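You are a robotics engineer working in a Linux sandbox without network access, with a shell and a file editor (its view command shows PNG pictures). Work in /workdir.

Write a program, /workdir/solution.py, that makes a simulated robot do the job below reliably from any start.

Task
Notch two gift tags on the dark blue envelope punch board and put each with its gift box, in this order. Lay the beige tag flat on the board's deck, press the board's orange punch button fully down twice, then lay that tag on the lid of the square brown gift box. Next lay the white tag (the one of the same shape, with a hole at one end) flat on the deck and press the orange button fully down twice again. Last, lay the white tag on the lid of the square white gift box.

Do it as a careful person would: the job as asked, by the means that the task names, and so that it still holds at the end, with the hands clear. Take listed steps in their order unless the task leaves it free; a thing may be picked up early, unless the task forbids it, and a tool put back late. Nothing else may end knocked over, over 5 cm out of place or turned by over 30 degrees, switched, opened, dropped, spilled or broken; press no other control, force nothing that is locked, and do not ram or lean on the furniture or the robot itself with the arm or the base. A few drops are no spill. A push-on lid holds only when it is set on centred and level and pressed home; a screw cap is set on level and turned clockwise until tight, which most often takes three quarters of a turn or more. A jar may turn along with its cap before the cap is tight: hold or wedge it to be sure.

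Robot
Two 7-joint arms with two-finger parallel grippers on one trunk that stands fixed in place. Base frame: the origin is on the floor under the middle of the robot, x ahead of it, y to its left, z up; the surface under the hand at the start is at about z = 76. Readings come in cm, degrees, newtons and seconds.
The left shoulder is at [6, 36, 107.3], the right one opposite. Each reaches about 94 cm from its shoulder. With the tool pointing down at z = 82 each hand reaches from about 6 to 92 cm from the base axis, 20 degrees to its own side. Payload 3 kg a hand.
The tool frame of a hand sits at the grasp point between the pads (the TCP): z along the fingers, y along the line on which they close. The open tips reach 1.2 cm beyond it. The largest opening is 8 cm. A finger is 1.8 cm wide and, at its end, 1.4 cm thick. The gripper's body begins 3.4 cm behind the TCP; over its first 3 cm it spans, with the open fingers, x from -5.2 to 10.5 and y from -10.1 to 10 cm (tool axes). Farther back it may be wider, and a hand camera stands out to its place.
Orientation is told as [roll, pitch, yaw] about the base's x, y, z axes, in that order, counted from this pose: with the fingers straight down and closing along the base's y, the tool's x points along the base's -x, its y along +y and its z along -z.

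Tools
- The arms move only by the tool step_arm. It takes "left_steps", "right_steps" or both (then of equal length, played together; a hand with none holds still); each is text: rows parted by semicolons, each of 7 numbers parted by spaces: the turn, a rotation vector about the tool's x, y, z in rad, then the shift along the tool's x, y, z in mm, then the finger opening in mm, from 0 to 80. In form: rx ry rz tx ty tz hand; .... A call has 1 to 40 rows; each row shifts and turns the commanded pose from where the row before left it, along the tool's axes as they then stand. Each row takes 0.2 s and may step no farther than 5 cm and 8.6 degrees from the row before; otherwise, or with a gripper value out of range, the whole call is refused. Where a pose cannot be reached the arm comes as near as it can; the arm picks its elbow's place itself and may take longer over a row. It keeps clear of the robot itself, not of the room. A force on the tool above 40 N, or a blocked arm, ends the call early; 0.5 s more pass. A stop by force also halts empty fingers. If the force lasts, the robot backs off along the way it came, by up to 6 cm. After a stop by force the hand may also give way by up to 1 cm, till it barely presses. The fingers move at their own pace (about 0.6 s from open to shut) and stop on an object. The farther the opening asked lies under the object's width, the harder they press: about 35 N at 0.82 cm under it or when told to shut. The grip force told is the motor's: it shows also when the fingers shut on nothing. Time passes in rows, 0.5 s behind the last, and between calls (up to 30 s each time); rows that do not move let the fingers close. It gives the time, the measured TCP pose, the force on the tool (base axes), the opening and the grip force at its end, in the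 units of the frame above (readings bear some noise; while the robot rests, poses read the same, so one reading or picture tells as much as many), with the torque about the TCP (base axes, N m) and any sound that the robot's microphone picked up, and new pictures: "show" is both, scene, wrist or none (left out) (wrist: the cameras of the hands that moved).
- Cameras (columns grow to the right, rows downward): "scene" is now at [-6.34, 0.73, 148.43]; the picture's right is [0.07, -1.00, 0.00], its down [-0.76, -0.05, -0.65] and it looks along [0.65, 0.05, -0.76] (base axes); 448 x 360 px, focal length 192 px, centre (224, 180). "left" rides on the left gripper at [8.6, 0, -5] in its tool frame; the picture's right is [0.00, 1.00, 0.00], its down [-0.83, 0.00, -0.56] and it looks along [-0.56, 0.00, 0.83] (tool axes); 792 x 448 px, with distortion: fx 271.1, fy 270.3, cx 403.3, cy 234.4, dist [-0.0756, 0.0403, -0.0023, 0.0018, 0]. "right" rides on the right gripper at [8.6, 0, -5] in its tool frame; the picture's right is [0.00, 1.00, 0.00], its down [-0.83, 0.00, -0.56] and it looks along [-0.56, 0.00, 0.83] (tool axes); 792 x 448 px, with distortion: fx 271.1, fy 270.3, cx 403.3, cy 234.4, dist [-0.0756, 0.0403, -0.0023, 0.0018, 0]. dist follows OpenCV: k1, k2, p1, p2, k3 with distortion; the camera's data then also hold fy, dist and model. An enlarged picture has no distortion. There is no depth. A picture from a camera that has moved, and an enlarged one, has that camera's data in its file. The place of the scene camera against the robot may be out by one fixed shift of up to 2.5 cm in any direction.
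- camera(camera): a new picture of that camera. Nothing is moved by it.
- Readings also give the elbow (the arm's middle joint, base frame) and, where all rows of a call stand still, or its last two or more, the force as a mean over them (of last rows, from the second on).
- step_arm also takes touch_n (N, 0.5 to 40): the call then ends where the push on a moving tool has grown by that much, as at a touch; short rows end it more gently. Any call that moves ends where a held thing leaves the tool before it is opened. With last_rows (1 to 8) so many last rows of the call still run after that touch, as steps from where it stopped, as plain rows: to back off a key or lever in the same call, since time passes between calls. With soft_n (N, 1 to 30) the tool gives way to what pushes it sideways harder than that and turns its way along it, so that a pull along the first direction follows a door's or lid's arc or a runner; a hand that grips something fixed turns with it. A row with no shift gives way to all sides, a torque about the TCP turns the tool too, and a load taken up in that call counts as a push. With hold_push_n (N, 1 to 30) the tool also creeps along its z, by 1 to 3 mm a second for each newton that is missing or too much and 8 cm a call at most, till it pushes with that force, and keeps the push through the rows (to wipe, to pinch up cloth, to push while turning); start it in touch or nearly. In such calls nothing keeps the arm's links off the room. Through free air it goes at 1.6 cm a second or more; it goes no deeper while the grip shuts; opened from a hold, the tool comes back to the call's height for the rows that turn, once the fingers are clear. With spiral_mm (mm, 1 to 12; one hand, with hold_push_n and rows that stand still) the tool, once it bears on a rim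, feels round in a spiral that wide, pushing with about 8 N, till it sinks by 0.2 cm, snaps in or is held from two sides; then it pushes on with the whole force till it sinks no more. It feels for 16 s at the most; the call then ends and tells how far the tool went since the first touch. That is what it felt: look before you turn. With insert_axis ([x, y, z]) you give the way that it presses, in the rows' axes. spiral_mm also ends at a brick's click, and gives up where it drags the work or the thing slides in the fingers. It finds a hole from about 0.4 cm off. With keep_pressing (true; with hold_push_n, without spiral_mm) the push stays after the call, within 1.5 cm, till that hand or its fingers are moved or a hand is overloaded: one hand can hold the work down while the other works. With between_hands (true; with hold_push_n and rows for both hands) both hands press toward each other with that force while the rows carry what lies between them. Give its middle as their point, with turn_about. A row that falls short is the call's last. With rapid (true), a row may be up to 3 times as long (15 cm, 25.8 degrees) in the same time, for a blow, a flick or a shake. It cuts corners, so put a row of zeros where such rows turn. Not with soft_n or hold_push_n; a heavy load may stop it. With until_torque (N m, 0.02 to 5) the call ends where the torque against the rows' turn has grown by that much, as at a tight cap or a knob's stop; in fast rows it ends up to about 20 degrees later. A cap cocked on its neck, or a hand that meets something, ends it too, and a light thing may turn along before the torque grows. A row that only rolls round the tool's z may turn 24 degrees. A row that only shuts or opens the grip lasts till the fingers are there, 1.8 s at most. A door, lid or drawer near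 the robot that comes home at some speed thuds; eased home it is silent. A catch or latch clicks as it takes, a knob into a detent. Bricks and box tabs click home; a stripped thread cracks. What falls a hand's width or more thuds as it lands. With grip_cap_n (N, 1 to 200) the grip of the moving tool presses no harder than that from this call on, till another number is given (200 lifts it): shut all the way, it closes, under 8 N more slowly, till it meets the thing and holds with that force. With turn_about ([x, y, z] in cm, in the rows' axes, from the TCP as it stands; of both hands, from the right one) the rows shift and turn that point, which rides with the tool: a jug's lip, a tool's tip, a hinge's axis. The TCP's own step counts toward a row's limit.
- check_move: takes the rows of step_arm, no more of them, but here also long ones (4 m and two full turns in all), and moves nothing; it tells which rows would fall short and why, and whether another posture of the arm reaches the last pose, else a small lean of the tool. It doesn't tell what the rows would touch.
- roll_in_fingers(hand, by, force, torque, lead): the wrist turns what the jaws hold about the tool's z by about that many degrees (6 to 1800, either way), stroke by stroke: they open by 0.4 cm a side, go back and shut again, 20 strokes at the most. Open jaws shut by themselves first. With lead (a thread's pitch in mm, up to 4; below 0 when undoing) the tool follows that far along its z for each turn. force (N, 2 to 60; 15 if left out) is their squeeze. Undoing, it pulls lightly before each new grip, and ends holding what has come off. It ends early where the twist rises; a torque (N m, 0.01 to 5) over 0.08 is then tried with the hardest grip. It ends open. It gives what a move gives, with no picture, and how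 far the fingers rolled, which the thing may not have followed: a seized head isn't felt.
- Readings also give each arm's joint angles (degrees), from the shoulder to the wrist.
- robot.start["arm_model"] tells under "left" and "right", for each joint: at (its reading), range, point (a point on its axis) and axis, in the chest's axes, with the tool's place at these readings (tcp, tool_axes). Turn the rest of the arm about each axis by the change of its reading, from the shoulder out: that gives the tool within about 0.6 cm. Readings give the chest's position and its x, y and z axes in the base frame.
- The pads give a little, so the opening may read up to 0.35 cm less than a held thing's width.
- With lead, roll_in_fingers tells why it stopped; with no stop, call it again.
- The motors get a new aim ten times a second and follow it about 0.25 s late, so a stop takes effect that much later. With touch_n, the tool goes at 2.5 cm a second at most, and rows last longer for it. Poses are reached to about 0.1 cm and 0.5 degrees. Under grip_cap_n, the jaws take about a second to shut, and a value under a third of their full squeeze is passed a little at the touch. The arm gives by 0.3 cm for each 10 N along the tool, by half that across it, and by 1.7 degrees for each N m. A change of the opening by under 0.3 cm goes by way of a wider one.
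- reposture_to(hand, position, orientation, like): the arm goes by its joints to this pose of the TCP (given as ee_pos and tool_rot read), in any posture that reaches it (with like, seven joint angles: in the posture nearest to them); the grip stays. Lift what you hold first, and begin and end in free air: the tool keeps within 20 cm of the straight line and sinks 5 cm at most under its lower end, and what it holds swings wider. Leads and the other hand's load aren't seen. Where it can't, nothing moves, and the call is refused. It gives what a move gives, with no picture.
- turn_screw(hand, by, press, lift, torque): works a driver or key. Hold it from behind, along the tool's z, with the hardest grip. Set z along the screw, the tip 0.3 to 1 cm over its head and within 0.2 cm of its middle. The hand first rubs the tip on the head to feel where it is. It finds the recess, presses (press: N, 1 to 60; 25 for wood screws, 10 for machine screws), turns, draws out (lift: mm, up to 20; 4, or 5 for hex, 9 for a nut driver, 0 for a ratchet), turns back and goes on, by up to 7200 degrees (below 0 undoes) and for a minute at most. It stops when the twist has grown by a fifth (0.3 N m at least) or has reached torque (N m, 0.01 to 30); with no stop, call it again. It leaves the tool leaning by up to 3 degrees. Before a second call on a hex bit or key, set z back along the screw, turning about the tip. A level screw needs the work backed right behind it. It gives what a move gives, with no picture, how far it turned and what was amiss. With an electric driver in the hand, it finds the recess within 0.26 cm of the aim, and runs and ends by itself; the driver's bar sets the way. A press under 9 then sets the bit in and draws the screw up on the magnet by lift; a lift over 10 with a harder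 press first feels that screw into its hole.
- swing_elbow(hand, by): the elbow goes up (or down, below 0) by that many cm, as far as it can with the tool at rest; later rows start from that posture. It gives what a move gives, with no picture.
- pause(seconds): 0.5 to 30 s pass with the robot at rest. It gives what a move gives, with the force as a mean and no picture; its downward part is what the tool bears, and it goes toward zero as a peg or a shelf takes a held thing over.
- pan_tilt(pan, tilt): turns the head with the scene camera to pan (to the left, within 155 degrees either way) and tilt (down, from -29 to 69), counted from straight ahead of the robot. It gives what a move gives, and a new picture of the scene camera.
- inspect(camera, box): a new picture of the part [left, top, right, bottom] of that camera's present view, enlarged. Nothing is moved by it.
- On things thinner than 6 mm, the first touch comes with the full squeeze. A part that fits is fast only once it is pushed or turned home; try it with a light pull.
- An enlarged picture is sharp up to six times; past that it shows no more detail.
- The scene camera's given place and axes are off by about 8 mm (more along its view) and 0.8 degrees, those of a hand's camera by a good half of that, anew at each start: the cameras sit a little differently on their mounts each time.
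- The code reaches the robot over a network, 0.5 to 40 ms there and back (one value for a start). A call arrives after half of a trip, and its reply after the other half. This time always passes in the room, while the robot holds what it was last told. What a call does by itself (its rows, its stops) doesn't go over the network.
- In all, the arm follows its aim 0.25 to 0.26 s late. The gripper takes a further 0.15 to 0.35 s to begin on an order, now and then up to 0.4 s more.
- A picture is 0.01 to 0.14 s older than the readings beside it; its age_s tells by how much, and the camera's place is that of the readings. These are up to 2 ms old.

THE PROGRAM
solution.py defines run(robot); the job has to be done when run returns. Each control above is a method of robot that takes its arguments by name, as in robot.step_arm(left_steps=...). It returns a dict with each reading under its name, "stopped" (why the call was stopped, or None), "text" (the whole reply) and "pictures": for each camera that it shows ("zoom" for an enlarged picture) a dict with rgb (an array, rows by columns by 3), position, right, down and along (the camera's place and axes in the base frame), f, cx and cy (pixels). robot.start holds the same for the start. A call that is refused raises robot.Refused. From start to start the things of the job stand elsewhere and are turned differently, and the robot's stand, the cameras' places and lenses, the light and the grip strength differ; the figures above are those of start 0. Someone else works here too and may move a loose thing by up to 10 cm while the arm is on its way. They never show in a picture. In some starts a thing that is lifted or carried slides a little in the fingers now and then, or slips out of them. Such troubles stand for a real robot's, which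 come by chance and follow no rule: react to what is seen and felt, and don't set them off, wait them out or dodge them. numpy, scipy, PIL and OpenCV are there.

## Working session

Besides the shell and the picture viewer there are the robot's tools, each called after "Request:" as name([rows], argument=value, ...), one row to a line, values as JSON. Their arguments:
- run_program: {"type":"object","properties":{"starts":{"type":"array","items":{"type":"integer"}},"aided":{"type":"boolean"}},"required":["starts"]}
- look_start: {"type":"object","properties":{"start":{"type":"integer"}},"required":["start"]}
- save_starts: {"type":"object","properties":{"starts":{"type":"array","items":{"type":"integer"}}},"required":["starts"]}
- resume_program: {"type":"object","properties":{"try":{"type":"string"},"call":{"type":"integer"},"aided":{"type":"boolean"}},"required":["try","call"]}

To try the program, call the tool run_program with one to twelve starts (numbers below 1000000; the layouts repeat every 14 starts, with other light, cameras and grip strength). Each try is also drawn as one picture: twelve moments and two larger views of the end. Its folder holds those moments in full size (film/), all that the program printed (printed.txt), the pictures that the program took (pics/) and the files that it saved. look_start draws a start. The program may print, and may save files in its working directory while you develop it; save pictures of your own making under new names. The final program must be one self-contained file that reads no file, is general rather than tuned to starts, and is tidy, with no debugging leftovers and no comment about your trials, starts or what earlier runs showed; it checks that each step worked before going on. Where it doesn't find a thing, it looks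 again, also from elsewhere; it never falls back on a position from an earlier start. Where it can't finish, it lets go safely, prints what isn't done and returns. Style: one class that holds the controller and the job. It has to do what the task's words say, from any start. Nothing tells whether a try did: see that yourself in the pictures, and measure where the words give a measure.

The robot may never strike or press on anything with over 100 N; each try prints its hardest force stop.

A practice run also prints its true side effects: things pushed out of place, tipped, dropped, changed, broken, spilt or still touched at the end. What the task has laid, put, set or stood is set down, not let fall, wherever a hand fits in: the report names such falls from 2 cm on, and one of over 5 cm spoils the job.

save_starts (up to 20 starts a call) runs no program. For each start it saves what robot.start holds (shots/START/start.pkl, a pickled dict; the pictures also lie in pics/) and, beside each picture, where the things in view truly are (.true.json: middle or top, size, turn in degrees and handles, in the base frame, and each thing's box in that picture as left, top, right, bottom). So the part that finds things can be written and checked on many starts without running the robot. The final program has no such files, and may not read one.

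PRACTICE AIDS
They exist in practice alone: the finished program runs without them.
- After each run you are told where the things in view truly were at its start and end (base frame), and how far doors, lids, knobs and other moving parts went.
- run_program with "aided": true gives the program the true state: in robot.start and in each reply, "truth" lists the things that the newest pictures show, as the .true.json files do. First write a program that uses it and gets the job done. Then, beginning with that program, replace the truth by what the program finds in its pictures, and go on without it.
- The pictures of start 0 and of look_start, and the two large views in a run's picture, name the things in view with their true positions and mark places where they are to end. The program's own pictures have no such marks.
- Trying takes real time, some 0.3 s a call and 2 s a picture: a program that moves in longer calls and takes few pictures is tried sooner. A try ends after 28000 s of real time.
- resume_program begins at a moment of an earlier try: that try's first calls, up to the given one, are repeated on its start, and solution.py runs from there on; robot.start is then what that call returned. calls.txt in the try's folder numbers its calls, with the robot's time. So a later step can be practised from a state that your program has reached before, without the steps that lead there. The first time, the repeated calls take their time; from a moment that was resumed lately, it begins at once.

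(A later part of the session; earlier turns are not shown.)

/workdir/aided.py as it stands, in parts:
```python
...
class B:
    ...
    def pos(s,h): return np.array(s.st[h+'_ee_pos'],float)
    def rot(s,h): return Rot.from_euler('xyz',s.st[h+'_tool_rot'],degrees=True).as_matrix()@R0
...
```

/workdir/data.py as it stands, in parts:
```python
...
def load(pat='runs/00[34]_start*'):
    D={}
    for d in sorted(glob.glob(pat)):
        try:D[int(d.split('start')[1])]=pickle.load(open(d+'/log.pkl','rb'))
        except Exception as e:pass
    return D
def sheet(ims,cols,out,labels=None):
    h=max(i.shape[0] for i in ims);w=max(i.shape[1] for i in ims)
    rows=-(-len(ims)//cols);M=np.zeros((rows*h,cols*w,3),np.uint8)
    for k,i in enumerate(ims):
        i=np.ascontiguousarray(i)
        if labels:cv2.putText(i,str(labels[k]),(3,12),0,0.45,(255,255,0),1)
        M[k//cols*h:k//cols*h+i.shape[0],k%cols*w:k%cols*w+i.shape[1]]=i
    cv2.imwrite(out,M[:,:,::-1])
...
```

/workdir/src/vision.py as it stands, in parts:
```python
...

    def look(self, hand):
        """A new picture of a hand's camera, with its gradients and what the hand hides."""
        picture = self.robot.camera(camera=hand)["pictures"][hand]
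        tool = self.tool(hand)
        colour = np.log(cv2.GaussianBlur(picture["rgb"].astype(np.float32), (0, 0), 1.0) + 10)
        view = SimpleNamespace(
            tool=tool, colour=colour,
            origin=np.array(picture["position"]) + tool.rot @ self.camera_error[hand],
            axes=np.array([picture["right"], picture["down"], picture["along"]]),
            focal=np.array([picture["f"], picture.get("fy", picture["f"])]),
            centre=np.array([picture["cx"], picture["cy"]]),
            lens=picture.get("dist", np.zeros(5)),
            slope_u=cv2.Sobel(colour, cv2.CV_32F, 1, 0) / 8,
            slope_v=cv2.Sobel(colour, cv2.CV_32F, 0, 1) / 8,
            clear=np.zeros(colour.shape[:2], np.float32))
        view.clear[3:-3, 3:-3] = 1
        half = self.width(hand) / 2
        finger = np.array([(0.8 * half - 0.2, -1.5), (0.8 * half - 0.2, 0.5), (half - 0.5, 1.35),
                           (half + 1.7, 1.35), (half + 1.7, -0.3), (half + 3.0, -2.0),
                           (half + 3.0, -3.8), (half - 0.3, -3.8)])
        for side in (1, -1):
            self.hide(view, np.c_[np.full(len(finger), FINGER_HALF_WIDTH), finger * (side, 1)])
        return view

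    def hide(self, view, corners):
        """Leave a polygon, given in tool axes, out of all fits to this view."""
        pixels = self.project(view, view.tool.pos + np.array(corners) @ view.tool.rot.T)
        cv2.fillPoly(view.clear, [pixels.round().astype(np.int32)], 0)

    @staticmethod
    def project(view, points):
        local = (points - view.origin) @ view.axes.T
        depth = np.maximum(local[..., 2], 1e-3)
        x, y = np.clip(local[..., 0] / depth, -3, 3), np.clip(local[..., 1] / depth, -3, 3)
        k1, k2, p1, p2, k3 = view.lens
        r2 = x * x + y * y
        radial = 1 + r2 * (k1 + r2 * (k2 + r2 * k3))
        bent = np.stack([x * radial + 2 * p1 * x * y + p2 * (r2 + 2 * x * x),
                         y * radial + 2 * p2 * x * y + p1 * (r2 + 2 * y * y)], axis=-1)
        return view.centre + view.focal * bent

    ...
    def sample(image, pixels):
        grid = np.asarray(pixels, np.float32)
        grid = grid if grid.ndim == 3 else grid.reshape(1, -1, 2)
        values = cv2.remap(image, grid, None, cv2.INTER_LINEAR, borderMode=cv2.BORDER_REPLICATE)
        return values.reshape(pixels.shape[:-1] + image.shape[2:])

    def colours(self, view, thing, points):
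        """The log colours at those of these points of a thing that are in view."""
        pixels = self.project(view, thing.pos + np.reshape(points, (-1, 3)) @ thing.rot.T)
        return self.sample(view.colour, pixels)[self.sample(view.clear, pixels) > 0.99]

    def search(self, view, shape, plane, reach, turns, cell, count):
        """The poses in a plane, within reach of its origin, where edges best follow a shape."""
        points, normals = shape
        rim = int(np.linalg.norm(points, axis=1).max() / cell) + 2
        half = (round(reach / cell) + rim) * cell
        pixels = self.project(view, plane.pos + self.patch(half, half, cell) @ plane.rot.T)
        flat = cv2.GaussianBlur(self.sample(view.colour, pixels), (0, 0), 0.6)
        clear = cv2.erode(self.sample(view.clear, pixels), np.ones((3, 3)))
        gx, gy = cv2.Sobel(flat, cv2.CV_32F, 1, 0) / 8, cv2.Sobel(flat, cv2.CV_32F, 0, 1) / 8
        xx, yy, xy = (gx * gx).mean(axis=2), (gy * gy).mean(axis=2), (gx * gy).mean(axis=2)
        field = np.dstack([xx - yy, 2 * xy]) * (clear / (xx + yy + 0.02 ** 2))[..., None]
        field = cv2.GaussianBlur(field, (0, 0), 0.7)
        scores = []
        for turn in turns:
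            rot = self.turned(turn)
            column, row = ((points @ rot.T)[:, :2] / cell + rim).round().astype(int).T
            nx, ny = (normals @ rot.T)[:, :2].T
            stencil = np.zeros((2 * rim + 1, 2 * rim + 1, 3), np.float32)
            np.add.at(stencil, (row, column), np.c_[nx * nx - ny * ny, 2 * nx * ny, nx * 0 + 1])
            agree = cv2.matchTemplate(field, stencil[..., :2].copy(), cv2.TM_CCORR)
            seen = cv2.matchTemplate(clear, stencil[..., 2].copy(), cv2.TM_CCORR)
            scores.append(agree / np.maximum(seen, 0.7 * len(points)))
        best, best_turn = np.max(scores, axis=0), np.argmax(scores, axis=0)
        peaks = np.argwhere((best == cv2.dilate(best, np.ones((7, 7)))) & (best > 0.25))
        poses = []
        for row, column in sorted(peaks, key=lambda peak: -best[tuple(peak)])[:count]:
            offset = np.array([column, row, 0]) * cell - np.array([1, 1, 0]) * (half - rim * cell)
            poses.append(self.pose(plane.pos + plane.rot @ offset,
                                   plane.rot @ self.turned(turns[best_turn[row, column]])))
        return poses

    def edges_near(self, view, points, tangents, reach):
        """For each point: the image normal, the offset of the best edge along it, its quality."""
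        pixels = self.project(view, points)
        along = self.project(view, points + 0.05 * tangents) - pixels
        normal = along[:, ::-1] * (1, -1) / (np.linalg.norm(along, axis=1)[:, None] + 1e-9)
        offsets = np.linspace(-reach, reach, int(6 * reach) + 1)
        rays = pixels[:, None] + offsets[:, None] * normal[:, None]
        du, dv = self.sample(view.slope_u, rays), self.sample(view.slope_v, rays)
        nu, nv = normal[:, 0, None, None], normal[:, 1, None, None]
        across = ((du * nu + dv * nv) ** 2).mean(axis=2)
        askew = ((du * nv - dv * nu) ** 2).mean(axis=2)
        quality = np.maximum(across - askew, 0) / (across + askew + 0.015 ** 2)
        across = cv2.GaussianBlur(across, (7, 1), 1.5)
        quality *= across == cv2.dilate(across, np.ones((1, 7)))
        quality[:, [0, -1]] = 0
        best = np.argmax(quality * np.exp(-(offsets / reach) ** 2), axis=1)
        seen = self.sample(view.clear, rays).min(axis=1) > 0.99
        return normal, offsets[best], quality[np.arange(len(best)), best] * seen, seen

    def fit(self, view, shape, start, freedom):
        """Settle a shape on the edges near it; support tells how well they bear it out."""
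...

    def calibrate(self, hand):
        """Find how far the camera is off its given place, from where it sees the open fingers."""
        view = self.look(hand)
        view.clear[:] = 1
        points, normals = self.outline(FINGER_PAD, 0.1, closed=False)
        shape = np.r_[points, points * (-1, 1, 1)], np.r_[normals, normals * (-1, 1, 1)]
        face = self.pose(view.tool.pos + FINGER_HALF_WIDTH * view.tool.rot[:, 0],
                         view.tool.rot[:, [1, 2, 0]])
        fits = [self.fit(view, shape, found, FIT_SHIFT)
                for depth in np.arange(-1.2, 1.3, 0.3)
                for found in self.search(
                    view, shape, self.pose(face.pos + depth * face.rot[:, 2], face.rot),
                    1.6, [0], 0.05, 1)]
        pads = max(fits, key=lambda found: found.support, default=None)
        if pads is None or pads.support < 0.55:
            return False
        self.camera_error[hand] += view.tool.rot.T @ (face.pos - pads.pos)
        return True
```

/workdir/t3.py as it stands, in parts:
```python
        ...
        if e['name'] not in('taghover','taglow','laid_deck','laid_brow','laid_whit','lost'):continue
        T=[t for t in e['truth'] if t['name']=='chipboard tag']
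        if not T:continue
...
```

```bash
cd /workdir && cat > src/head.py <<'EOF'
"""Notch two gift tags on the envelope punch board and lay each on its gift box.

Lengths are in cm, angles in degrees and forces in N, all in the robot's base frame.
Things are found by fitting their outlines to the edges in the hand cameras' pictures;
heights are confirmed by touch. A tag is held by its two long edges.
"""
from types import SimpleNamespace

import cv2
import numpy as np
from scipy.spatial.transform import Rotation

UP = np.array([0.0, 0.0, 1.0])
FINGERS_DOWN = np.diag([-1.0, 1.0, -1.0])
SIDE = {"left": 1, "right": -1}
OTHER_HAND = {"left": "right", "right": "left"}
TAGS = ("beige tag", "white tag")
BOXES = ("brown box", "white box")
BOARD = "punch board"

# Heights above the floor.
TABLE_TOP = 76.0
DECK_TOP = TABLE_TOP + 1.2
LID_TOP = TABLE_TOP + 3.7
BUTTON_TOP = TABLE_TOP + 3.7

# Outlines run anticlockwise. A tag's x points from its middle to its eyelet; the
# board's origin lies under its button, and its x points away from its deck.
TAG_OUTLINE = ((-4.5, -2.7), (3.2, -2.7), (4.5, -1.4), (4.5, 1.4), (3.2, 2.7), (-4.5, 2.7))
LID_OUTLINE = ((-3.8, -3.8), (3.8, -3.8), (3.8, 3.8), (-3.8, 3.8))
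BOARD_OUTLINE = ((-15.2, -13.2), (2.2, -13.2), (2.2, 13.0), (-15.2, 13.0))
TAG_WIDTH = 5.4
TAG_THICKNESS = 0.2
EYELET = np.array([3.65, 0.0, 0.0])
DECK_MIDDLE = np.array([-9.0, 1.0, 0.0])
BUTTON_TRAVEL = 0.8
BUTTON_STOP_FORCE = 17.0

# Rectangles in a thing's own axes: lowest x and y, highest x and y.
TAG_AREA = ((-4.5, -2.7), (4.5, 2.7))
LID_AREA = ((-3.8, -3.8), (3.8, 3.8))
BOARD_AREA = ((-15.2, -13.2), (2.2, 13.0))
DECK_AREA = ((-15.2, -11.0), (-2.3, 13.0))
PUNCH_AREA = ((-2.4, -13.2), (3.3, 13.0))
CLUTTER_AREA = ((-17.8, -80.0), (40.0, 80.0))

# The gripper, in tool axes; openings are in mm. FINGER_PAD is the dark pad of a fully
# open finger, as (y, z) on the finger's face toward the camera.
OPEN, ROUND_TAG, SHUT = 80, 66, 0
FINGERTIP = 1.23
FINGER_HALF_WIDTH = 0.9
FINGER_PAD = ((3.24, -1.25), (3.92, -1.25), (4.885, -0.38), (4.875, 1.09), (3.79, 1.09))
FINGER_SPAN_AT_TIP = 4.8
FINGER_SPAN_AT_LID = 6.8

# The arms. Places are given for the left hand and mirrored for the right one.
SHOULDER = np.array([6.0, 36.0, 107.3])
ARM_LENGTH, WRIST_OFFSET, HAND_LENGTH = 71.9, 8.8, 20.7
SPARE_REACH = 1.2
CARRY_HEIGHT = LID_TOP + 0.8 + FINGERTIP
TRAVEL_HEIGHT = TABLE_TOP + 12.0
PARKING_PLACE = (38.0, 38.0, 104.0)
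VIEWPOINTS = ((40.0, 18.0, 108.0), (52.0, 6.0, 102.0), (34.0, 30.0, 104.0), (60.0, 24.0, 104.0))
TABLE_MIDDLE = np.array([58.0, 0.0, TABLE_TOP])

# How far a fit may move a pose: x, y, z in cm, then about these axes in radians.
FIT_ON_PLANE = (3.0, 3.0, 0.02, 1e-4, 1e-4, 0.5)
FIT_LEVEL = (3.0, 3.0, 1.0, 1e-4, 1e-4, 0.5)
FIT_FREE = (3.0, 3.0, 2.0, 0.3, 0.3, 0.5)
FIT_SHIFT = (1.0, 1.0, 1.0, 0.01, 0.01, 0.01)


class TagJob:
    """The controller of both arms and their cameras, and the job that it does."""

    def __init__(self, robot):
        self.robot = robot
        self.readings = dict(robot.start)
        self.opening = dict.fromkeys(SIDE, OPEN)
        self.camera_error = {}
        self.known = {}

EOF
cat > src/geom.py <<'EOF'
    # ------------------------------------------------------------------ geometry

    @staticmethod
    def heading(angle):
        return np.array([np.cos(np.radians(angle)), np.sin(np.radians(angle)), 0.0])

    @staticmethod
    def angle_of(vector):
        return np.degrees(np.arctan2(vector[1], vector[0]))

    @staticmethod
    def wrap(angle, middle=0.0, period=360.0):
        return (angle - middle + period / 2) % period - period / 2 + middle

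    @staticmethod
    def turned(yaw):
        return Rotation.from_euler("z", yaw, degrees=True).as_matrix()

    @staticmethod
    def pose(pos, rot=np.eye(3)):
        return SimpleNamespace(pos=np.array(pos, float), rot=np.array(rot, float))

    @staticmethod
    def at_height(place, height):
        return np.array([place[0], place[1], height])

    @staticmethod
    def apart(one, other):
        return np.linalg.norm((one - other)[..., :2], axis=-1)

    @staticmethod
    def points_of(thing, points):
        return thing.pos + np.asarray(points) @ thing.rot.T

    def yaw_of(self, thing):
        return self.angle_of(thing.rot[:, 0])

    @staticmethod
    def tilt_of(thing):
        return np.degrees(np.arccos(min(1.0, abs(thing.rot[2, 2]))))

    def outside(self, thing, area, points):
        """How far points lie outside a rectangle of a thing, seen from above; inside is < 0."""
        local = ((points - thing.pos) @ self.turned(self.yaw_of(thing)))[..., :2]
        return np.maximum(area[0] - local, local - area[1]).max(axis=-1)

    @staticmethod
    def outline(corners, spacing=0.3, closed=True):
        """Points along a polygon's sides, away from its corners, and their outward normals."""
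        corners = np.c_[corners, np.zeros(len(corners))]
        sides = list(zip(corners, np.roll(corners, -1, axis=0)))
        points, normals = [], []
        for start, end in sides if closed else sides[:-1]:
            length = np.linalg.norm(end - start)
            along = (end - start) / length
            for at in np.linspace(0.6 * spacing, length - 0.6 * spacing, round(length / spacing)):
                points.append(start + at * along)
                normals.append(np.cross(along, UP))
        return np.array(points), np.array(normals)

    @staticmethod
    def patch(half_x, half_y, spacing):
        """A grid of points over a rectangle round the origin, rows along y."""
        nx, ny = round(half_x / spacing), round(half_y / spacing)
        x, y = np.meshgrid(np.arange(-nx, nx + 1), np.arange(-ny, ny + 1))
        return np.stack([x, y, 0 * x], axis=-1) * spacing

EOF
python3 - <<'EOF'
s=open('/workdir/src/vision.py').read()
a=s.index('    def look(self, hand):');b=s.index('    @staticmethod\n    def project')
s=s[:a]+'''    def look(self, hand):
        """A new picture of a hand's camera, with its gradients and what the fingers hide."""
        picture = self.robot.camera(camera=hand)["pictures"][hand]
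        colour = np.log(cv2.GaussianBlur(picture["rgb"].astype(np.float32), (0, 0), 1.0) + 10)
        view = SimpleNamespace(
            tool=self.tool(hand), colour=colour, origin=np.array(picture["position"]),
            axes=np.array([picture["right"], picture["down"], picture["along"]]),
            focal=np.array([picture["f"], picture.get("fy", picture["f"])]),
            centre=np.array([picture["cx"], picture["cy"]]),
            lens=picture.get("dist", np.zeros(5)),
            slope_u=cv2.Sobel(colour, cv2.CV_32F, 1, 0) / 8,
            slope_v=cv2.Sobel(colour, cv2.CV_32F, 0, 1) / 8,
            clear=np.zeros(colour.shape[:2], np.float32))
        view.clear[3:-3, 3:-3] = 1
        if hand not in self.camera_error and self.opening[hand] == OPEN:
            self.calibrate(hand, view)
        view.origin = view.origin + view.tool.rot @ self.camera_error.get(hand, np.zeros(3))
        half = self.width(hand) / 2
        finger = np.array([(0.8 * half - 0.2, -1.5), (0.8 * half - 0.2, 0.5), (half - 0.5, 1.35),
                           (half + 1.7, 1.35), (half + 1.7, -0.3), (half + 3.0, -2.0),
                           (half + 3.0, -3.8), (half - 0.3, -3.8)])
        for side in (1, -1):
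            face = np.c_[np.full(len(finger), FINGER_HALF_WIDTH), finger * (side, 1)]
            view = self.without(view, self.points_of(view.tool, face))
        return view

    def calibrate(self, hand, view):
        """Find how far the camera is off its given place, from where it sees the open fingers."""
        points, normals = self.outline(FINGER_PAD, 0.1, closed=False)
        shape = np.r_[points, points * (-1, 1, 1)], np.r_[normals, normals * (-1, 1, 1)]
        face = self.pose(view.tool.pos + FINGER_HALF_WIDTH * view.tool.rot[:, 0],
                         view.tool.rot[:, [1, 2, 0]])
        planes = [self.pose(face.pos + depth * face.rot[:, 2], face.rot)
                  for depth in np.arange(-1.2, 1.3, 0.3)]
        pads = self.best(self.fit(view, shape, guess, FIT_SHIFT) for plane in planes
                         for guess in self.search(view, shape, plane, 1.6, [0], 0.05, 1))
        if pads and pads.support > 0.55:
            self.camera_error[hand] = view.tool.rot.T @ (face.pos - pads.pos)

    def without(self, view, corners):
        """The view with a polygon in the room left out of all fits."""
        pixels = self.project(view, corners).round().astype(np.int32)
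        clear = cv2.fillPoly(view.clear.copy(), [pixels], 0)
        return SimpleNamespace(**{**vars(view), "clear": clear})

'''+s[b:]
s=s[:s.index('    def calibrate(self, hand):')]+'''    @staticmethod
    def best(fits):
        return max(fits, key=lambda thing: thing.support, default=None)

'''
s=s.replace('pixels = self.project(view, thing.pos + np.reshape(points, (-1, 3)) @ thing.rot.T)','pixels = self.project(view, self.points_of(thing, np.reshape(points, (-1, 3))))')
s=s.replace('self.project(view, plane.pos + self.patch(half, half, cell) @ plane.rot.T)','self.project(view, self.points_of(plane, self.patch(half, half, cell)))')
s=s.replace('self.pose(plane.pos + plane.rot @ offset,','self.pose(self.points_of(plane, offset),')
open('/workdir/src/vision.py','w').write(s)
EOF
cat > src/things.py <<'EOF'
    # -------------------------------------------------------- things in pictures

    def contrast(self, view, thing, corners):
        """A thing's log colour, and how it differs from that of the table round it."""
        points, normals = self.outline(corners)
        inner = self.colours(view, thing, [points - gap * normals for gap in (0.5, 1.0)])
        outer = self.colours(view, thing, [points + gap * normals for gap in (1.0, 2.0, 3.0)])
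        if not len(inner) or not len(outer):
            return np.zeros(3), np.zeros(3)
        return np.median(inner, axis=0), np.median(inner, axis=0) - np.median(outer, axis=0)

    def whiteness(self, view, tag):
        red, _, blue = self.contrast(view, tag, TAG_OUTLINE)[1]
        return 2 * blue - red

    def eyelet_depth(self, view, tag):
        """How much darker the place of a tag's eyelet is than all round it."""
        circle = np.array([self.heading(angle) for angle in range(0, 360, 30)])
        ring = self.colours(view, tag, EYELET + 0.65 * circle)
        hole = self.colours(view, tag, EYELET + 0.2 * circle)
        if len(ring) < len(circle):
            return 0.0
        return ring.mean(axis=1).min() - hole.mean() if len(hole) else 0.0

    def fit_tag(self, view, guess):
        """The tag nearest to a guess, either way round; tilted only if that fits much better."""
        shape, fits = self.outline(TAG_OUTLINE), []
        for turn in (0, 180):
            start = self.pose(guess.pos, guess.rot @ self.turned(turn))
            tag = self.fit(view, shape, start, FIT_LEVEL)
            if tag.support < 0.9:
                tilted = self.fit(view, shape, self.fit(view, shape, tag, FIT_FREE), FIT_FREE)
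                tag = tilted if tilted.support > tag.support + 0.1 else tag
            tag.eyelet = self.eyelet_depth(view, tag)
            tag.score = tag.support * min(1.0, tag.seen / 0.7) + np.clip(tag.eyelet, 0, 0.4)
            fits.append(tag)
        return max(fits, key=lambda tag: tag.score)

    def is_tag(self, view, tag):
        face = self.colours(view, tag, self.patch(2.5, 2.0, 0.5))
        plain = len(face) > 20 and (face[:, 0] - face[:, 2]).std() < 0.12
        return (plain and tag.score > 0.8 and (tag.support > 0.85 or tag.eyelet > 0.2)
                and TABLE_TOP - 1.5 < tag.pos[2] < LID_TOP + 2.0)

    def find_tags(self, view, around, reach):
        """The tags within reach of a place, the likeliest first."""
        shape, cell = self.outline(TAG_OUTLINE), max(0.15, reach / 130)
        planes = [self.pose(self.at_height(around, top + TAG_THICKNESS))
                  for top in (TABLE_TOP, DECK_TOP, LID_TOP)]
        fits = [self.fit_tag(view, guess) for plane in planes
                for guess in self.search(view, shape, plane, reach, range(0, 360, 8), cell, 4)]
        tags = []
        for tag in sorted(fits, key=lambda tag: -tag.score):
            if self.is_tag(view, tag) and all(self.apart(tag.pos, t.pos) > 3.0 for t in tags):
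                tags.append(tag)
        return sorted(tags, key=lambda tag: 0.02 * self.apart(tag.pos, around) - tag.score)

    def find_held_tag(self, view):
        """Where the tag sits between the fingers; in their middle if it can't be made out."""
        shape, tool = self.outline(TAG_OUTLINE), view.tool
        middle = self.pose(tool.pos + (FINGERTIP - TAG_THICKNESS) * tool.rot[:, 2],
                           tool.rot @ FINGERS_DOWN)
        tag = self.best(self.fit(view, shape, guess, FIT_FREE) for turn in (0, 180)
                        for guess in self.search(view, shape, middle, 3.0, [turn], 0.1, 2))
        return tag if tag and tag.support > 0.6 else middle

    def find_lids(self, name, view, around, reach):
        """The lids of that box's colour within reach of a place, the likeliest first."""
        for tag in (self.known[tag] for tag in TAGS if tag in self.known):
            if tag.pos[2] > DECK_TOP + 1.0:
                rim = np.c_[TAG_OUTLINE, np.zeros(len(TAG_OUTLINE))] * (1.1, 1.15, 1)
                view = self.without(view, self.points_of(tag, rim))
        shape, cell = self.outline(LID_OUTLINE), max(0.15, reach / 130)
        plane, lids = self.pose(self.at_height(around, LID_TOP)), []
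        for guess in self.search(view, shape, plane, reach, range(0, 90, 5), cell, 12):
            lid = self.fit(view, shape, guess, FIT_LEVEL)
            colour, against = self.contrast(view, lid, LID_OUTLINE)
            white = against[2] - against[0] > 0.23 and against[1] > 0.3
            brown = not white and colour[0] - colour[2] > 0.33 and against[1] > 0
            face = self.colours(view, lid, self.patch(3.0, 3.0, 0.5))
            if (lid.support > 0.55 and lid.seen > 0.45 and abs(lid.pos[2] - LID_TOP) < 1.5
                    and (white if name == "white box" else brown)
                    and len(face) and (face[:, 0] - face[:, 2]).std() < 0.12):
                lids.append(lid)
        return sorted(lids, key=lambda lid: -lid.support)

    def find_boards(self, view, around, reach):
        """The board, as a list of one or none: a dark blue outline round an orange button."""
        grid = self.at_height(around, BUTTON_TOP - 1.2) + self.patch(reach, reach, 0.4)
        pixels = self.project(view, grid)
        colour, clear = self.sample(view.colour, pixels), self.sample(view.clear, pixels)
        redness = colour[..., 0] - colour[..., 2]
        orange, blue = clear * (redness > 1.1), clear * (redness < -0.15)
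        likely = cv2.blur(orange, (11, 11)) * cv2.blur(blue, (41, 41))
        if likely.max() < 0.05:
            return []
        button = self.pose(self.at_height(grid.reshape(-1, 3)[likely.argmax()], DECK_TOP))
        shape = self.outline(BOARD_OUTLINE, 0.5)
        board = self.best(
            self.fit(view, shape, guess, FIT_ON_PLANE)
            for guess in self.search(view, shape, button, 2.8, range(-60, 61, 2), 0.2, 4))
        if not board or board.support < 0.4:
            return []
        deck = self.colours(view, board, DECK_MIDDLE + self.patch(5.0, 10.0, 1.0))
        return [board] if len(deck) and np.mean(deck[:, 2] - deck[:, 0] > 0.15) > 0.5 else []

    def find(self, name, view, around, reach):
        if name == BOARD:
            return self.find_boards(view, around, reach)
        if name in BOXES:
            return self.find_lids(name, view, around, reach)
        other = self.known[TAGS[1 - TAGS.index(name)]]
        return [tag for tag in self.find_tags(view, around, reach)
                if self.apart(tag.pos, other.pos) > 2.5
                or abs(self.wrap(self.yaw_of(tag) - self.yaw_of(other), 0, 180)) > 10]

EOF
cat > tv.py <<'EOF'
# offline harness: plays logged pictures to the vision code
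import numpy as np,time,sys
from data import *
np.set_printoptions(precision=2,suppress=True,linewidth=200)
def build(parts=('head','geom','vision','things')):
    ns={};exec(''.join(open(f'src/{p}.py').read() for p in parts),ns);return ns
class Cam:
    start={}
    def camera(s,camera):return {'pictures':{camera:s.e['pic']}}
def make(ns):
    j=ns['TagJob'](Cam())
    j.tool=lambda h:j.pose(j.robot.e['pos'],j.robot.e['rot']);j.width=lambda h:j.robot.e['width']
    def see(e):
        j.robot.e=e;j.opening[e['hand']]=80 if e['width']>7.9 else 0
        return j.look(e['hand'])
    j.see=see
    return j
EOF
cat > t9.py <<'EOF'
from tv import *
ns=build();globals().update({k:v for k,v in ns.items() if k.isupper()});D=load()
from collections import defaultdict
R=defaultdict(list);rng=np.random.default_rng(0)
for s in sorted(D):
    j=make(ns)
    for e in D[s]:
        n=e['name']
        if n not in('survey','board','box','lid3','laid_brow','laid_whit'):continue
        v=j.see(e);T=D[s][1]['T'];b=np.array(T['orange punch button']['centre']);j.known={}
        L={k+' box':np.array(T[k+' gift box lid']['top']) for k in('brown','white')}
        if n in('survey','board'):
            F=j.find_boards(v,TABLE_MIDDLE if n=='survey' else b+rng.uniform(-3,3,3),40 if n=='survey' else 14)
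            if not F:print(s,n,e['hand'],'no board')
            else:R['board',n].append([*(F[0].pos-b)[:2],j.yaw_of(F[0]),F[0].support])
        if n=='board':continue
        for k,c in L.items():
            if n!='survey' and j.apart(c,e['pos'])>5:continue
            if n=='lid3':
                if e['width']<4:continue
                j.known['beige tag']=j.find_held_tag(v)
            if n.startswith('laid'):
                F=j.find_tags(v,c,14);F=[f for f in F if j.apart(f.pos,c)<2]
                if F:j.known['beige tag']=F[0];R['tag',n].append([*(F[0].pos-c),F[0].support,F[0].eyelet,j.tilt_of(F[0])])
                else:print(s,n,'no tag')
            F=j.find_lids(k,v,TABLE_MIDDLE if n=='survey' else c+rng.uniform(-1,1,3),{'survey':40,'lid3':4}.get(n,14))
            if not F:print(s,n,e['hand'],'no',k);continue
            f=F[0];co,ag=j.contrast(v,f,LID_OUTLINE)
            if j.apart(f.pos,c)>(2 if n=='survey' else 0.6):print(s,n,e['hand'],k,'wrong',f.pos-c,round(f.support,2),[np.round(g.pos-c,1) for g in F[1:3]]);continue
            R[k,n].append([*(f.pos-c),j.wrap(j.yaw_of(f),0,90),f.support,f.seen,ag[2]-ag[0],ag[1],co[0]-co[2]])
for k,r in R.items():
    r=np.array(r);print(k,len(r));print('   min',np.nanmin(r,0),'max',np.nanmax(r,0))
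EOF
time python3 t9.py
```

```text
1 laid_brow right no brown box
2 survey left white box wrong [ 25.72 -17.03   0.21] 0.65 []
2 laid_brow right no brown box
2 laid_whit no tag
2 laid_whit right white box wrong [-0.67 -0.14  0.1 ] 0.64 [array([13. ,  6.5, -0.6])]
3 survey left white box wrong [12.78  9.98 -0.3 ] 0.67 [array([26.1, -4.5,  0.7])]
3 laid_brow right no brown box
3 lid3 right no white box
3 laid_whit no tag
3 laid_whit right white box wrong [12.76  6.58 -0.22] 0.67 [array([0.6, 0.1, 0.1]), array([-0.1,  0.1,  0.1])]
4 laid_brow right brown box wrong [ 1.31  0.05 -0.08] 0.65 []
4 laid_whit no tag
4 laid_whit right white box wrong [12.95  6.62 -0.35] 0.69 [array([0.9, 0. , 0. ]), array([-0.5,  0. , -0. ])]
5 laid_brow right no brown box
5 laid_whit no tag
5 laid_whit right white box wrong [12.86  6.48 -0.55] 0.67 [array([-0.9, -0.1, -0. ])]
6 laid_brow right no brown box
6 laid_whit no tag
6 laid_whit right white box wrong [12.67  6.63 -0.48] 0.71 [array([-0.9,  0.1, -0. ]), array([0.6, 0.1, 0. ])]
7 laid_brow right no brown box
7 lid3 right no white box
7 laid_whit no tag
7 laid_whit right white box wrong [12.94  6.51 -0.36] 0.65 [array([0.7, 0.2, 0.1]), array([-0.7,  0.2,  0.1])]
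8 survey left white box wrong [-1.24  2.11  1.47] 0.84 [array([26.8, -4.8,  0.1]), array([12.9, 10.1, -0.4])]
8 laid_brow right brown box wrong [-1.59  0.1  -0.05] 0.65 []
8 laid_whit no tag
9 survey left white box wrong [-1.25  1.7   0.66] 0.85 [array([26.5, -4.7, -0.7]), array([12.9, 10.1, -1.2])]
9 laid_brow right no brown box
9 laid_whit no tag
9 laid_whit right white box wrong [12.67  6.51 -0.43] 0.67 [array([ 0.4, -0. , -0. ])]
10 survey left white box wrong [-1.43  2.3   1.23] 0.85 [array([12.5, 10.4, -0.7])]
10 laid_brow right brown box wrong [-1.55  0.05 -0.07] 0.62 []
10 laid_whit right white box wrong [12.85  6.41 -0.34] 0.69 []
11 survey left white box wrong [12.78 10.34 -0.15] 0.74 [array([26.7, -4.8,  0.4])]
11 laid_brow right no brown box
11 laid_whit no tag
11 laid_whit right white box wrong [-0.84  0.02 -0.02] 0.63 [array([13. ,  6.6, -0.6]), array([ 0.6,  0. , -0. ])]
12 laid_brow right no brown box
12 laid_whit no tag
12 laid_whit right white box wrong [12.97  6.39 -0.22] 0.69 [array([-0.6, -0.1,  0. ])]
13 survey right no board
13 laid_brow right brown box wrong [-1.58 -0.07 -0.07] 0.63 []
13 laid_whit no tag
13 laid_whit right white box wrong [12.95  6.46 -0.44] 0.67 [array([ 0.7, -0.1,  0. ]), array([-0.1, -0.1,  0. ])]
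('board', 'survey') 25
   min [-2.26 -1.91 -0.93  0.57] max [1.43 0.75 3.95 0.9 ]
('brown box', 'survey') 26
   min [-1.46 -0.45  0.3  -0.68  0.83  1.   -0.1   0.38  0.46] max [-0.14  1.23  1.35  0.73  0.93  1.   -0.01  0.56  0.72]
('white box', 'survey') 20
   min [-1.62 -0.06  0.61 -0.52  0.84  1.    0.36  0.68  0.11] max [-0.49  1.6   1.4   0.86  0.92  1.    0.44  0.83  0.27]
('board', 'board') 26
   min [-2.25 -2.63 -0.77  0.46] max [0.04 0.34 4.28 0.8 ]
('brown box', 'box') 13
   min [-0.2  -0.2  -0.14 -0.59  0.91  1.   -0.08  0.35  0.56] max [ 0.    0.18  0.1   0.54  0.97  1.   -0.03  0.43  0.7 ]
('brown box', 'lid3') 13
   min [-0.49 -0.11 -0.26 -0.64  0.71  0.58 -0.07  0.32  0.55] max [-0.12  0.05 -0.08  0.69  0.85  0.72 -0.01  0.39  0.71]
('tag', 'laid_brow') 13
   min [-0.19 -0.21 -0.03  0.93  0.43  0.  ] max [0.33 0.18 0.21 0.97 0.83 0.  ]
('white box', 'box') 13
   min [-0.29 -0.16  0.01 -0.59  0.9   1.    0.33  0.58  0.12] max [-0.    0.17  0.26  0.55  0.96  1.    0.45  0.77  0.29]
('white box', 'lid3') 10
   min [-0.44 -0.1  -0.22 -0.55  0.75  0.53  0.26  0.27  0.13] max [-0.14  0.03 -0.1   0.49  0.93  0.72  0.45  0.66  0.33]
('white box', 'laid_whit') 1
   min [-0.08  0.1  -0.01 -0.06  0.65  1.    0.36  0.75  0.22] max [-0.08  0.1  -0.01 -0.06  0.65  1.    0.36  0.75  0.22]
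('tag', 'laid_whit') 1
   min [-0.22 -0.02  0.06  0.83  0.47  0.  ] max [-0.22 -0.02  0.06  0.83  0.47  0.  ]
real	3m34.097s
user	3m27.344s
sys	0m2.532s
```

```bash
cd /workdir && cat > t10.py <<'EOF'
from tv import *
ns=build();globals().update({k:v for k,v in ns.items() if k.isupper()});D=load()
ims=[]
for s in sorted(D):
    j=make(ns);j.see(D[s][1])
    for e in D[s]:
        if e['name']!='laid_whit':continue
        v=j.see(e);m=min([t for t in e['truth'] if t['name']=='chipboard tag'],key=lambda t:j.apart(np.array(t['centre']),e['pos']));c=np.array(m['centre'])+[0,0,.1]
        f=j.fit_tag(v,j.pose(c+[.2,.2,0],j.turned(m['yaw']+1)))
        G=j.search(v,j.outline(TAG_OUTLINE),j.pose(c),14,range(0,360,8),0.15,12)
        face=j.colours(v,f,j.patch(2.5,2,.5))
        print(s,f.pos-c,round(f.support,2),round(f.eyelet,2),round(j.tilt_of(f)),round((face[:,0]-face[:,2]).std(),2),[i for i,g in enumerate(G) if j.apart(g.pos,c)<0.6],[i for i,g in enumerate(G) if j.apart(g.pos,c)<1.5])
        ims.append(j.sample(e['pic']['rgb'],j.project(v,c+j.patch(6.5,6.5,0.05))))
sheet(ims,6,'v/a.png')
EOF
python3 t10.py
```

```text
2 [-0.09 -0.17  0.03] 0.56 0.69 0 0.0 [4] [3, 4, 7]
3 [ 0.05  0.02 -0.07] 0.57 0.56 0 0.01 [] [4, 7]
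4 [-0.02 -0.02 -0.12] 0.59 0.42 0 0.0 [] [2, 3]
5 [-0.09 -0.07 -0.19] 0.6 0.42 0 0.01 [8] [6, 8]
6 [-0.16  0.06 -0.17] 0.61 0.56 0 0.01 [5] [3, 5, 11]
7 [-0.04  0.12 -0.01] 0.57 0.5 0 0.0 [11] [2, 3, 11]
8 [-0.08  0.09 -0.16] 0.66 0.58 0 0.01 [] [5, 8]
9 [-0.09 -0.07 -0.19] 0.6 0.64 0 0.0 [] [2, 8]
10 [-0.01  0.08 -0.14] 0.83 0.47 0 0.01 [0] [0, 6, 11]
11 [-0.15  0.03 -0.2 ] 0.62 0.5 0 0.01 [6] [5, 6, 11]
12 [ 0.   -0.14  0.06] 0.54 0.63 0 0.0 [6] [2, 6, 7]
13 [-0.08 -0.08 -0.04] 0.58 0.75 0 0.0 [] [4, 8]
```

View /workdir/v/a.png

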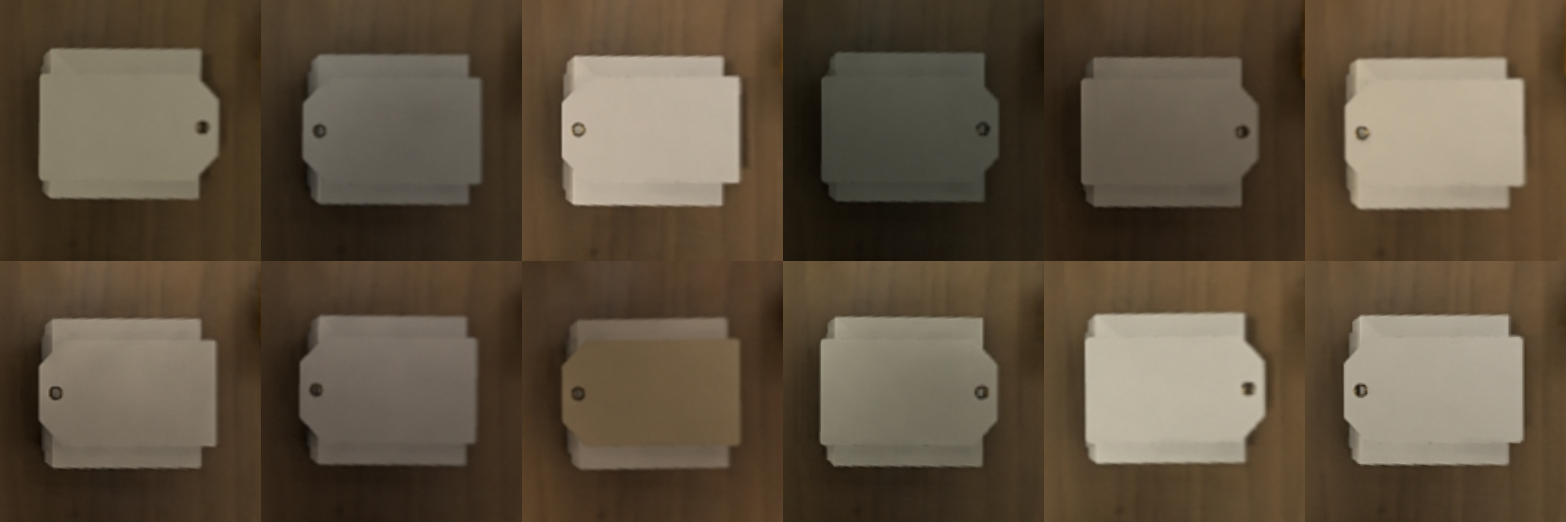

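```bash
cd /workdir && python3 - <<'EOF'
s=open('src/vision.py').read()
s=s.replace('''            tool=self.tool(hand), colour=colour, origin=np.array(picture["position"]),
''','''            tool=self.tool(hand), origin=np.array(picture["position"]),
''')
s=s.replace('''            slope_u=cv2.Sobel(colour, cv2.CV_32F, 1, 0) / 8,
            slope_v=cv2.Sobel(colour, cv2.CV_32F, 0, 1) / 8,
            clear=np.zeros(colour.shape[:2], np.float32))
        view.clear[3:-3, 3:-3] = 1
''','''            clear=np.pad(np.ones(np.subtract(colour.shape[:2], 6), np.float32), 3))
        view = self.showing(view, colour)
''')
s=s.replace('''    def without(self, view, corners):''','''    @staticmethod
    def gradients(image):
        return cv2.Sobel(image, cv2.CV_32F, 1, 0) / 8, cv2.Sobel(image, cv2.CV_32F, 0, 1) / 8

    def showing(self, view, colour):
        """The view with another image in it."""
        return SimpleNamespace(**{**vars(view), "colour": colour, "slopes": self.gradients(colour)})

    def without(self, view, corners):''')
s=s.replace('du, dv = self.sample(view.slope_u, rays), self.sample(view.slope_v, rays)','du, dv = (self.sample(slope, rays) for slope in view.slopes)')
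s=s.replace('gx, gy = cv2.Sobel(flat, cv2.CV_32F, 1, 0) / 8, cv2.Sobel(flat, cv2.CV_32F, 0, 1) / 8','gx, gy = self.gradients(flat)')
s=s.replace('''    def search(self, view, shape, plane, reach, turns, cell, count):
        """The poses in a plane, within reach of its origin, where edges best follow a shape."""
''','''    @staticmethod
    def dark_spots(image, radius):
        """How much darker each pixel is than a whole circle round it."""
        ring = cv2.circle(np.zeros((2 * radius + 1,) * 2, np.uint8), (radius, radius), radius, 1)
        return np.maximum(cv2.erode(image, ring) - cv2.blur(image, (3, 3)), 0)

    def search(self, view, shape, plane, reach, turns, cell, count, eyelet=False):
        """The poses in a plane, within reach of its origin, where edges best follow a shape."""
''')
s=s.replace('''        scores = []
        for turn in turns:''','''        spots = self.dark_spots(flat.mean(axis=2), round(0.7 / cell)) * clear * eyelet
        spots = cv2.dilate(np.minimum(spots, 0.25), np.ones((3, 3)))
        scores = []
        for turn in turns:''')
s=s.replace('''            scores.append(agree / np.maximum(seen, 0.7 * len(points)))
''','''            score = agree / np.maximum(seen, 0.7 * len(points))
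            if eyelet:
                column, row = ((rot @ EYELET)[:2] / cell + rim).round().astype(int)
                score += spots[row:row + len(score), column:column + len(score)]
            scores.append(score)
''')
open('src/vision.py','w').write(s)
s=open('src/things.py').read()
a=s.index('    def find_tags(');b=s.index('        tags = []\n        for tag in sorted')
s=s[:a]+'''    def find_tags(self, view, near, reach):
        """The tags within reach of a pose, the likeliest first."""
        shape, cell = self.outline(TAG_OUTLINE), max(0.15, reach / 130)
        guesses = [near]
        for top in (TABLE_TOP, DECK_TOP, LID_TOP):
            plane = self.pose(self.at_height(near.pos, top + TAG_THICKNESS))
            guesses += self.search(view, shape, plane, reach, range(0, 360, 8), cell, 3, True)
        fits = [self.fit_tag(view, guess) for guess in guesses]
'''+s[b:]
s=s.replace('0.02 * self.apart(tag.pos, around) - tag.score','0.02 * self.apart(tag.pos, near.pos) - tag.score')
a=s.index('    def find_lids(');b=s.index('    def find(self')
s=s[:a]+'''    def fit_lids(self, view, near, reach):
        shape, plane = self.outline(LID_OUTLINE), self.pose(self.at_height(near.pos, LID_TOP))
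        guesses = self.search(view, shape, plane, reach, range(0, 90, 5), max(0.15, reach / 130), 12)
        lids = [self.fit(view, shape, guess, FIT_LEVEL) for guess in guesses]
        return [lid for lid in lids if abs(lid.pos[2] - LID_TOP) < 1.6]

    def lid_colour(self, view, lid):
        """The name of the box that has a lid of this colour, if any."""
        colour, against = self.contrast(view, lid, LID_OUTLINE)
        if against[1] < 0.1 or not self.is_plain(view, lid):
            return None
        if against[2] - against[0] > 0.17:
            return "white box"
        return "brown box" if colour[0] - colour[2] > 0.33 else None

    def find_lids(self, name, view, near, reach):
        """The lids of that box's colour within reach of a pose, the likeliest first."""
        lids = [lid for lid in self.fit_lids(view, near, reach)
                if lid.support > 0.77 and lid.seen > 0.8 and self.lid_colour(view, lid) == name]
        return sorted(lids, key=lambda lid: -lid.support)

    def find_lid_under(self, view, tag, near):
        """The lid at about its known pose, seen past a tag that is held over it."""
        rim = np.c_[TAG_OUTLINE, np.zeros(len(TAG_OUTLINE))] * (1.1, 1.15, 1)
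        lid = self.best(self.fit_lids(self.without(view, self.points_of(tag, rim)), near, 1.5))
        return lid if lid and lid.support > 0.62 and lid.seen > 0.45 else None

    def find_boards(self, view, near, reach):
        """The board, as a list of one or none: a dark blue outline round an orange button."""
        grid = self.at_height(near.pos, BUTTON_TOP - 1.2) + self.patch(reach, reach, 0.4)
        pixels = self.project(view, grid)
        colour, clear = self.sample(view.colour, pixels), self.sample(view.clear, pixels)
        redness = colour[..., 0] - colour[..., 2]
        orange, blue = clear * (redness > 1.1), clear * (redness < -0.2)
        likely = cv2.blur(orange, (11, 11)) * cv2.blur(blue, (41, 41))
        if likely.max() < 0.03:
            return []
        button = self.pose(self.at_height(grid.reshape(-1, 3)[likely.argmax()], DECK_TOP))
        red, green, blue_light = np.moveaxis(view.colour - np.median(colour[blue > 0], axis=0), 2, 0)
        navy = np.clip(blue_light - red - 0.4 * np.maximum(green, 0), -0.45, -0.15)
        navy_view, shape = self.showing(view, np.dstack([3 * navy] * 3)), self.outline(BOARD_OUTLINE)
        board = self.best(
            self.fit(navy_view, shape, guess, FIT_ON_PLANE)
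            for guess in self.search(navy_view, shape, button, 2.8, range(-60, 61, 2), 0.2, 4))
        return [board] if board and board.support > 0.45 else []

'''+s[b:]
s=s.replace('''    def is_tag(self, view, tag):
        face = self.colours(view, tag, self.patch(2.5, 2.0, 0.5))
        plain = len(face) > 20 and (face[:, 0] - face[:, 2]).std() < 0.12
        return (plain and tag.score > 0.8 and (tag.support > 0.85 or tag.eyelet > 0.2)
                and TABLE_TOP - 1.5 < tag.pos[2] < LID_TOP + 2.0)
''','''    def is_plain(self, view, thing):
        face = self.colours(view, thing, self.patch(2.5, 2.0, 0.5))
        return len(face) > 20 and (face[:, 0] - face[:, 2]).std() < 0.12

    def is_tag(self, view, tag):
        return (tag.score > 0.8 and (tag.support > 0.85 or tag.eyelet > 0.2)
                and TABLE_TOP - 1.5 < tag.pos[2] < LID_TOP + 2.0 and self.is_plain(view, tag))
''')
a=s.index('    def find(self')
s=s[:a]+s[a:].replace('around','near')
open('src/things.py','w').write(s)
EOF
cat > t9.py <<'EOF'
from tv import *
ns=build();globals().update({k:v for k,v in ns.items() if k.isupper()});D=load()
from collections import defaultdict
R=defaultdict(list);rng=np.random.default_rng(0);what=sys.argv[1]
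for s in sorted(D):
    j=make(ns);MID=j.pose(TABLE_MIDDLE);j.see(D[s][0]);j.see(D[s][1])
    for e in D[s]:
        n=e['name'];T=D[s][1]['T'];b=np.array(T['orange punch button']['centre'])
        L={k+' box':np.array(T[k+' gift box lid']['top']) for k in('brown','white')}
        if what=='a' and n in('survey','board'):
            v=j.see(e);F=j.find_boards(v,MID if n=='survey' else j.pose(b+rng.uniform(-3,3,3)),40 if n=='survey' else 14)
            if not F:print(s,n,e['hand'],'no board')
            else:R['board',n].append([*(F[0].pos-b)[:2],j.yaw_of(F[0]),F[0].support])
        if what=='a' and n in('survey','box','lid3'):
          v=j.see(e)
          for k,c in L.items():
            if n!='survey' and j.apart(c,e['pos'])>5:continue
            if n=='lid3':
                if e['width']<4:continue
                tag=j.find_held_tag(v);F=[j.find_lid_under(v,tag,j.pose(c+rng.uniform(-.5,.5,3)))];F=[f for f in F if f]
                for off in ([0,4,0],[4,0,0],[-3,-3,0]):
                    g=j.find_lid_under(v,tag,j.pose(c+off))
                    if g and j.apart(g.pos,c)>0.6:print(s,'false lid under',off,g.pos-c,round(g.support,2))
            else:F=j.find_lids(k,v,MID if n=='survey' else j.pose(c+rng.uniform(-1,1,3)),{'survey':40}.get(n,14))
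            if not F:print(s,n,e['hand'],'no',k);continue
            f=F[0]
            if j.apart(f.pos,c)>(3 if n=='survey' else 0.6):print(s,n,e['hand'],k,'wrong',f.pos-c,round(f.support,2));continue
            R[k,n].append([*(f.pos-c),j.wrap(j.yaw_of(f),0,90),f.support,f.seen])
        if what=='b' and (n in('survey','laid_whit','lost','end') or n in('taghover','laid_deck','laid_brow') and rng.random()<0.25):
            v=j.see(e);TT=[t for t in e['truth'] if t['name']=='chipboard tag'];t0=time.time()
            near=MID if n in('survey','end') else j.pose(e['pos']-[0,0,14]+rng.uniform(-3,3,3));reach=40 if n in('survey','end') else 14
            F=j.find_tags(v,near,reach);R['time',n].append([time.time()-t0])
            for f in F:
                if not any(j.apart(f.pos,np.array(t['centre']))<2 for t in TT):print(s,n,'false',f.pos,round(f.support,2),round(f.eyelet,2))
            for t in TT:
                c=np.array(t['centre'])+[0,0,.1];m=[f for f in F if j.apart(f.pos,c)<2]
                if m:f=m[0];R['tag',n].append([*(f.pos-c),j.wrap(j.yaw_of(f)-t['yaw'],0,180),j.tilt_of(f)-t['tilt'],f.support,f.eyelet])
                elif j.apart(c,near.pos)<(40 if reach>20 else 8):print(s,n,'missed',c)
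for k,r in R.items():
    r=np.array(r);print(k,len(r),'  min',np.nanmin(r,0),'max',np.nanmax(r,0))
EOF
(time python3 t9.py a > a.txt 2>&1 &  python3 t9.py b > b.txt 2>&1; wait) 2>&1 | grep real; cat a.txt b.txt
```

```text
real	2m1.867s
3 survey left no white box
3 lid3 right no white box
7 lid3 right no white box
13 survey right no board
('board', 'survey') 25   min [-1.37 -0.44 -0.52  0.71] max [-0.05  0.43  1.52  0.87]
('brown box', 'survey') 26   min [-1.46 -0.45  0.3  -0.68  0.83  1.  ] max [-0.14  1.23  1.35  0.73  0.93  1.  ]
('white box', 'survey') 25   min [-1.86 -0.06  0.61 -0.52  0.79  1.  ] max [-0.49  2.3   1.59  1.01  0.92  1.  ]
('board', 'board') 26   min [-0.28 -0.25 -0.6   0.46] max [0.2  0.33 0.46 0.83]
('brown box', 'box') 13   min [-0.2  -0.2  -0.14 -0.59  0.91  1.  ] max [0.   0.18 0.11 0.54 0.97 1.  ]
('brown box', 'lid3') 13   min [-0.49 -0.11 -0.25 -0.66  0.71  0.58] max [-0.12  0.05 -0.08  0.71  0.85  0.73]
('white box', 'box') 13   min [-0.29 -0.16  0.01 -0.61  0.9   1.  ] max [-0.    0.17  0.25  0.53  0.96  1.  ]
('white box', 'lid3') 10   min [-0.44 -0.1  -0.22 -0.54  0.82  0.53] max [-0.18  0.03 -0.1   0.5   0.93  0.72]
1 survey false [ 78.17 -33.03  79.51] 0.87 -0.6
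1 survey false [ 81.1  -35.61  77.47] 0.91 0.0
2 survey false [ 84.54 -37.81  81.3 ] 0.88 -0.32
2 end missed [ 60.1 -21.8  79.9]
3 end false [ 88.64 -34.48  79.09] 0.89 0.0
3 end false [ 91.93 -35.23  77.41] 0.9 0.0
3 end missed [ 59.8 -26.9  79.9]
4 survey false [ 82.11 -35.28  77.22] 0.91 0.0
4 end false [ 84.33 -36.03  75.95] 0.94 0.0
4 end missed [ 50.2 -27.   79.9]
5 end false [ 86.63 -35.52  77.19] 0.89 0.0
5 end missed [ 54.9 -26.9  79.9]
6 survey false [ 82.33 -32.75  79.96] 0.88 -0.58
6 end false [ 81.84 -34.14  79.31] 0.93 0.0
6 end false [ 85.94 -35.23  76.97] 0.89 0.0
6 end missed [ 55.  -27.   79.9]
7 survey false [ 76.52 -31.76  79.95] 0.85 -0.61
7 survey false [ 82.7  -35.55  76.39] 0.92 0.0
7 end missed [ 50.  -27.   79.9]
8 survey false [ 85.78 -35.24  77.47] 0.91 0.0
8 taghover false [87.64 -7.39 80.23] 0.7 0.23
8 end false [ 88.04 -35.88  76.24] 0.93 0.0
8 end missed [ 55.  -27.   79.9]
9 survey false [ 85.89 -34.87  77.8 ] 0.9 0.0
9 end missed [ 54.7 -27.   79.9]
10 end false [ 87.77 -35.    79.25] 0.88 0.0
10 end false [ 90.96 -35.8   77.67] 0.88 0.0
10 end missed [ 59.8 -27.1  79.9]
10 end missed [76.1  0.3 77.4]
11 end false [ 93.95 -35.72  76.  ] 0.91 0.0
11 end missed [ 60.  -27.   79.9]
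12 survey false [ 81.84 -35.79  77.61] 0.92 0.0
12 end missed [ 50.1 -26.9  79.9]
13 survey false [ 81.55 -26.99  80.05] 0.85 -0.57
13 survey false [ 82.7  -40.08  79.37] 0.87 -0.29
13 end missed [ 54.9 -22.   79.9]
('time', 'survey') 26   min [2.85] max [5.01]
('tag', 'survey') 52   min [-1.01 -1.29  0.18 -0.91  0.    0.93 -0.05] max [0.21 0.65 1.31 0.93 1.38 0.97 0.47]
('time', 'taghover') 11   min [1.88] max [4.19]
('tag', 'taghover') 11   min [-0.24 -0.25 -0.05 -0.83  0.    0.94  0.47] max [0.18 0.2  0.18 0.5  0.7  0.98 0.99]
('time', 'laid_deck') 8   min [1.9] max [3.4]
('tag', 'laid_deck') 8   min [-0.11  0.11 -0.16 -0.39  0.    0.9   0.35] max [0.06 0.26 0.28 0.33 0.72 0.97 0.96]
('time', 'laid_whit') 12   min [1.86] max [3.39]
('tag', 'laid_whit') 23   min [-0.24 -0.17 -0.47 -0.61  0.    0.57  0.4 ] max [0.19 0.12 0.23 0.47 4.17 0.94 0.88]
('time', 'end') 12   min [2.88] max [4.69]
('tag', 'end') 11   min [-0.46 -0.2  -0.29 -0.36  0.    0.91  0.21] max [0.03 0.21 0.2  0.63 0.   0.96 0.47]
('time', 'lost') 6   min [1.9] max [3.11]
('tag', 'lost') 8   min [-0.37 -0.37 -0.23 -0.24 -0.34  0.92  0.39] max [0.17 0.24 0.37 0.48 1.8  0.98 0.82]
('time', 'laid_brow') 1   min [1.92] max [1.92]
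('tag', 'laid_brow') 1   min [ 0.03  0.03 -0.16  0.13  1.03  0.94  0.43] max [ 0.03  0.03 -0.16  0.13  1.03  0.94  0.43]
```

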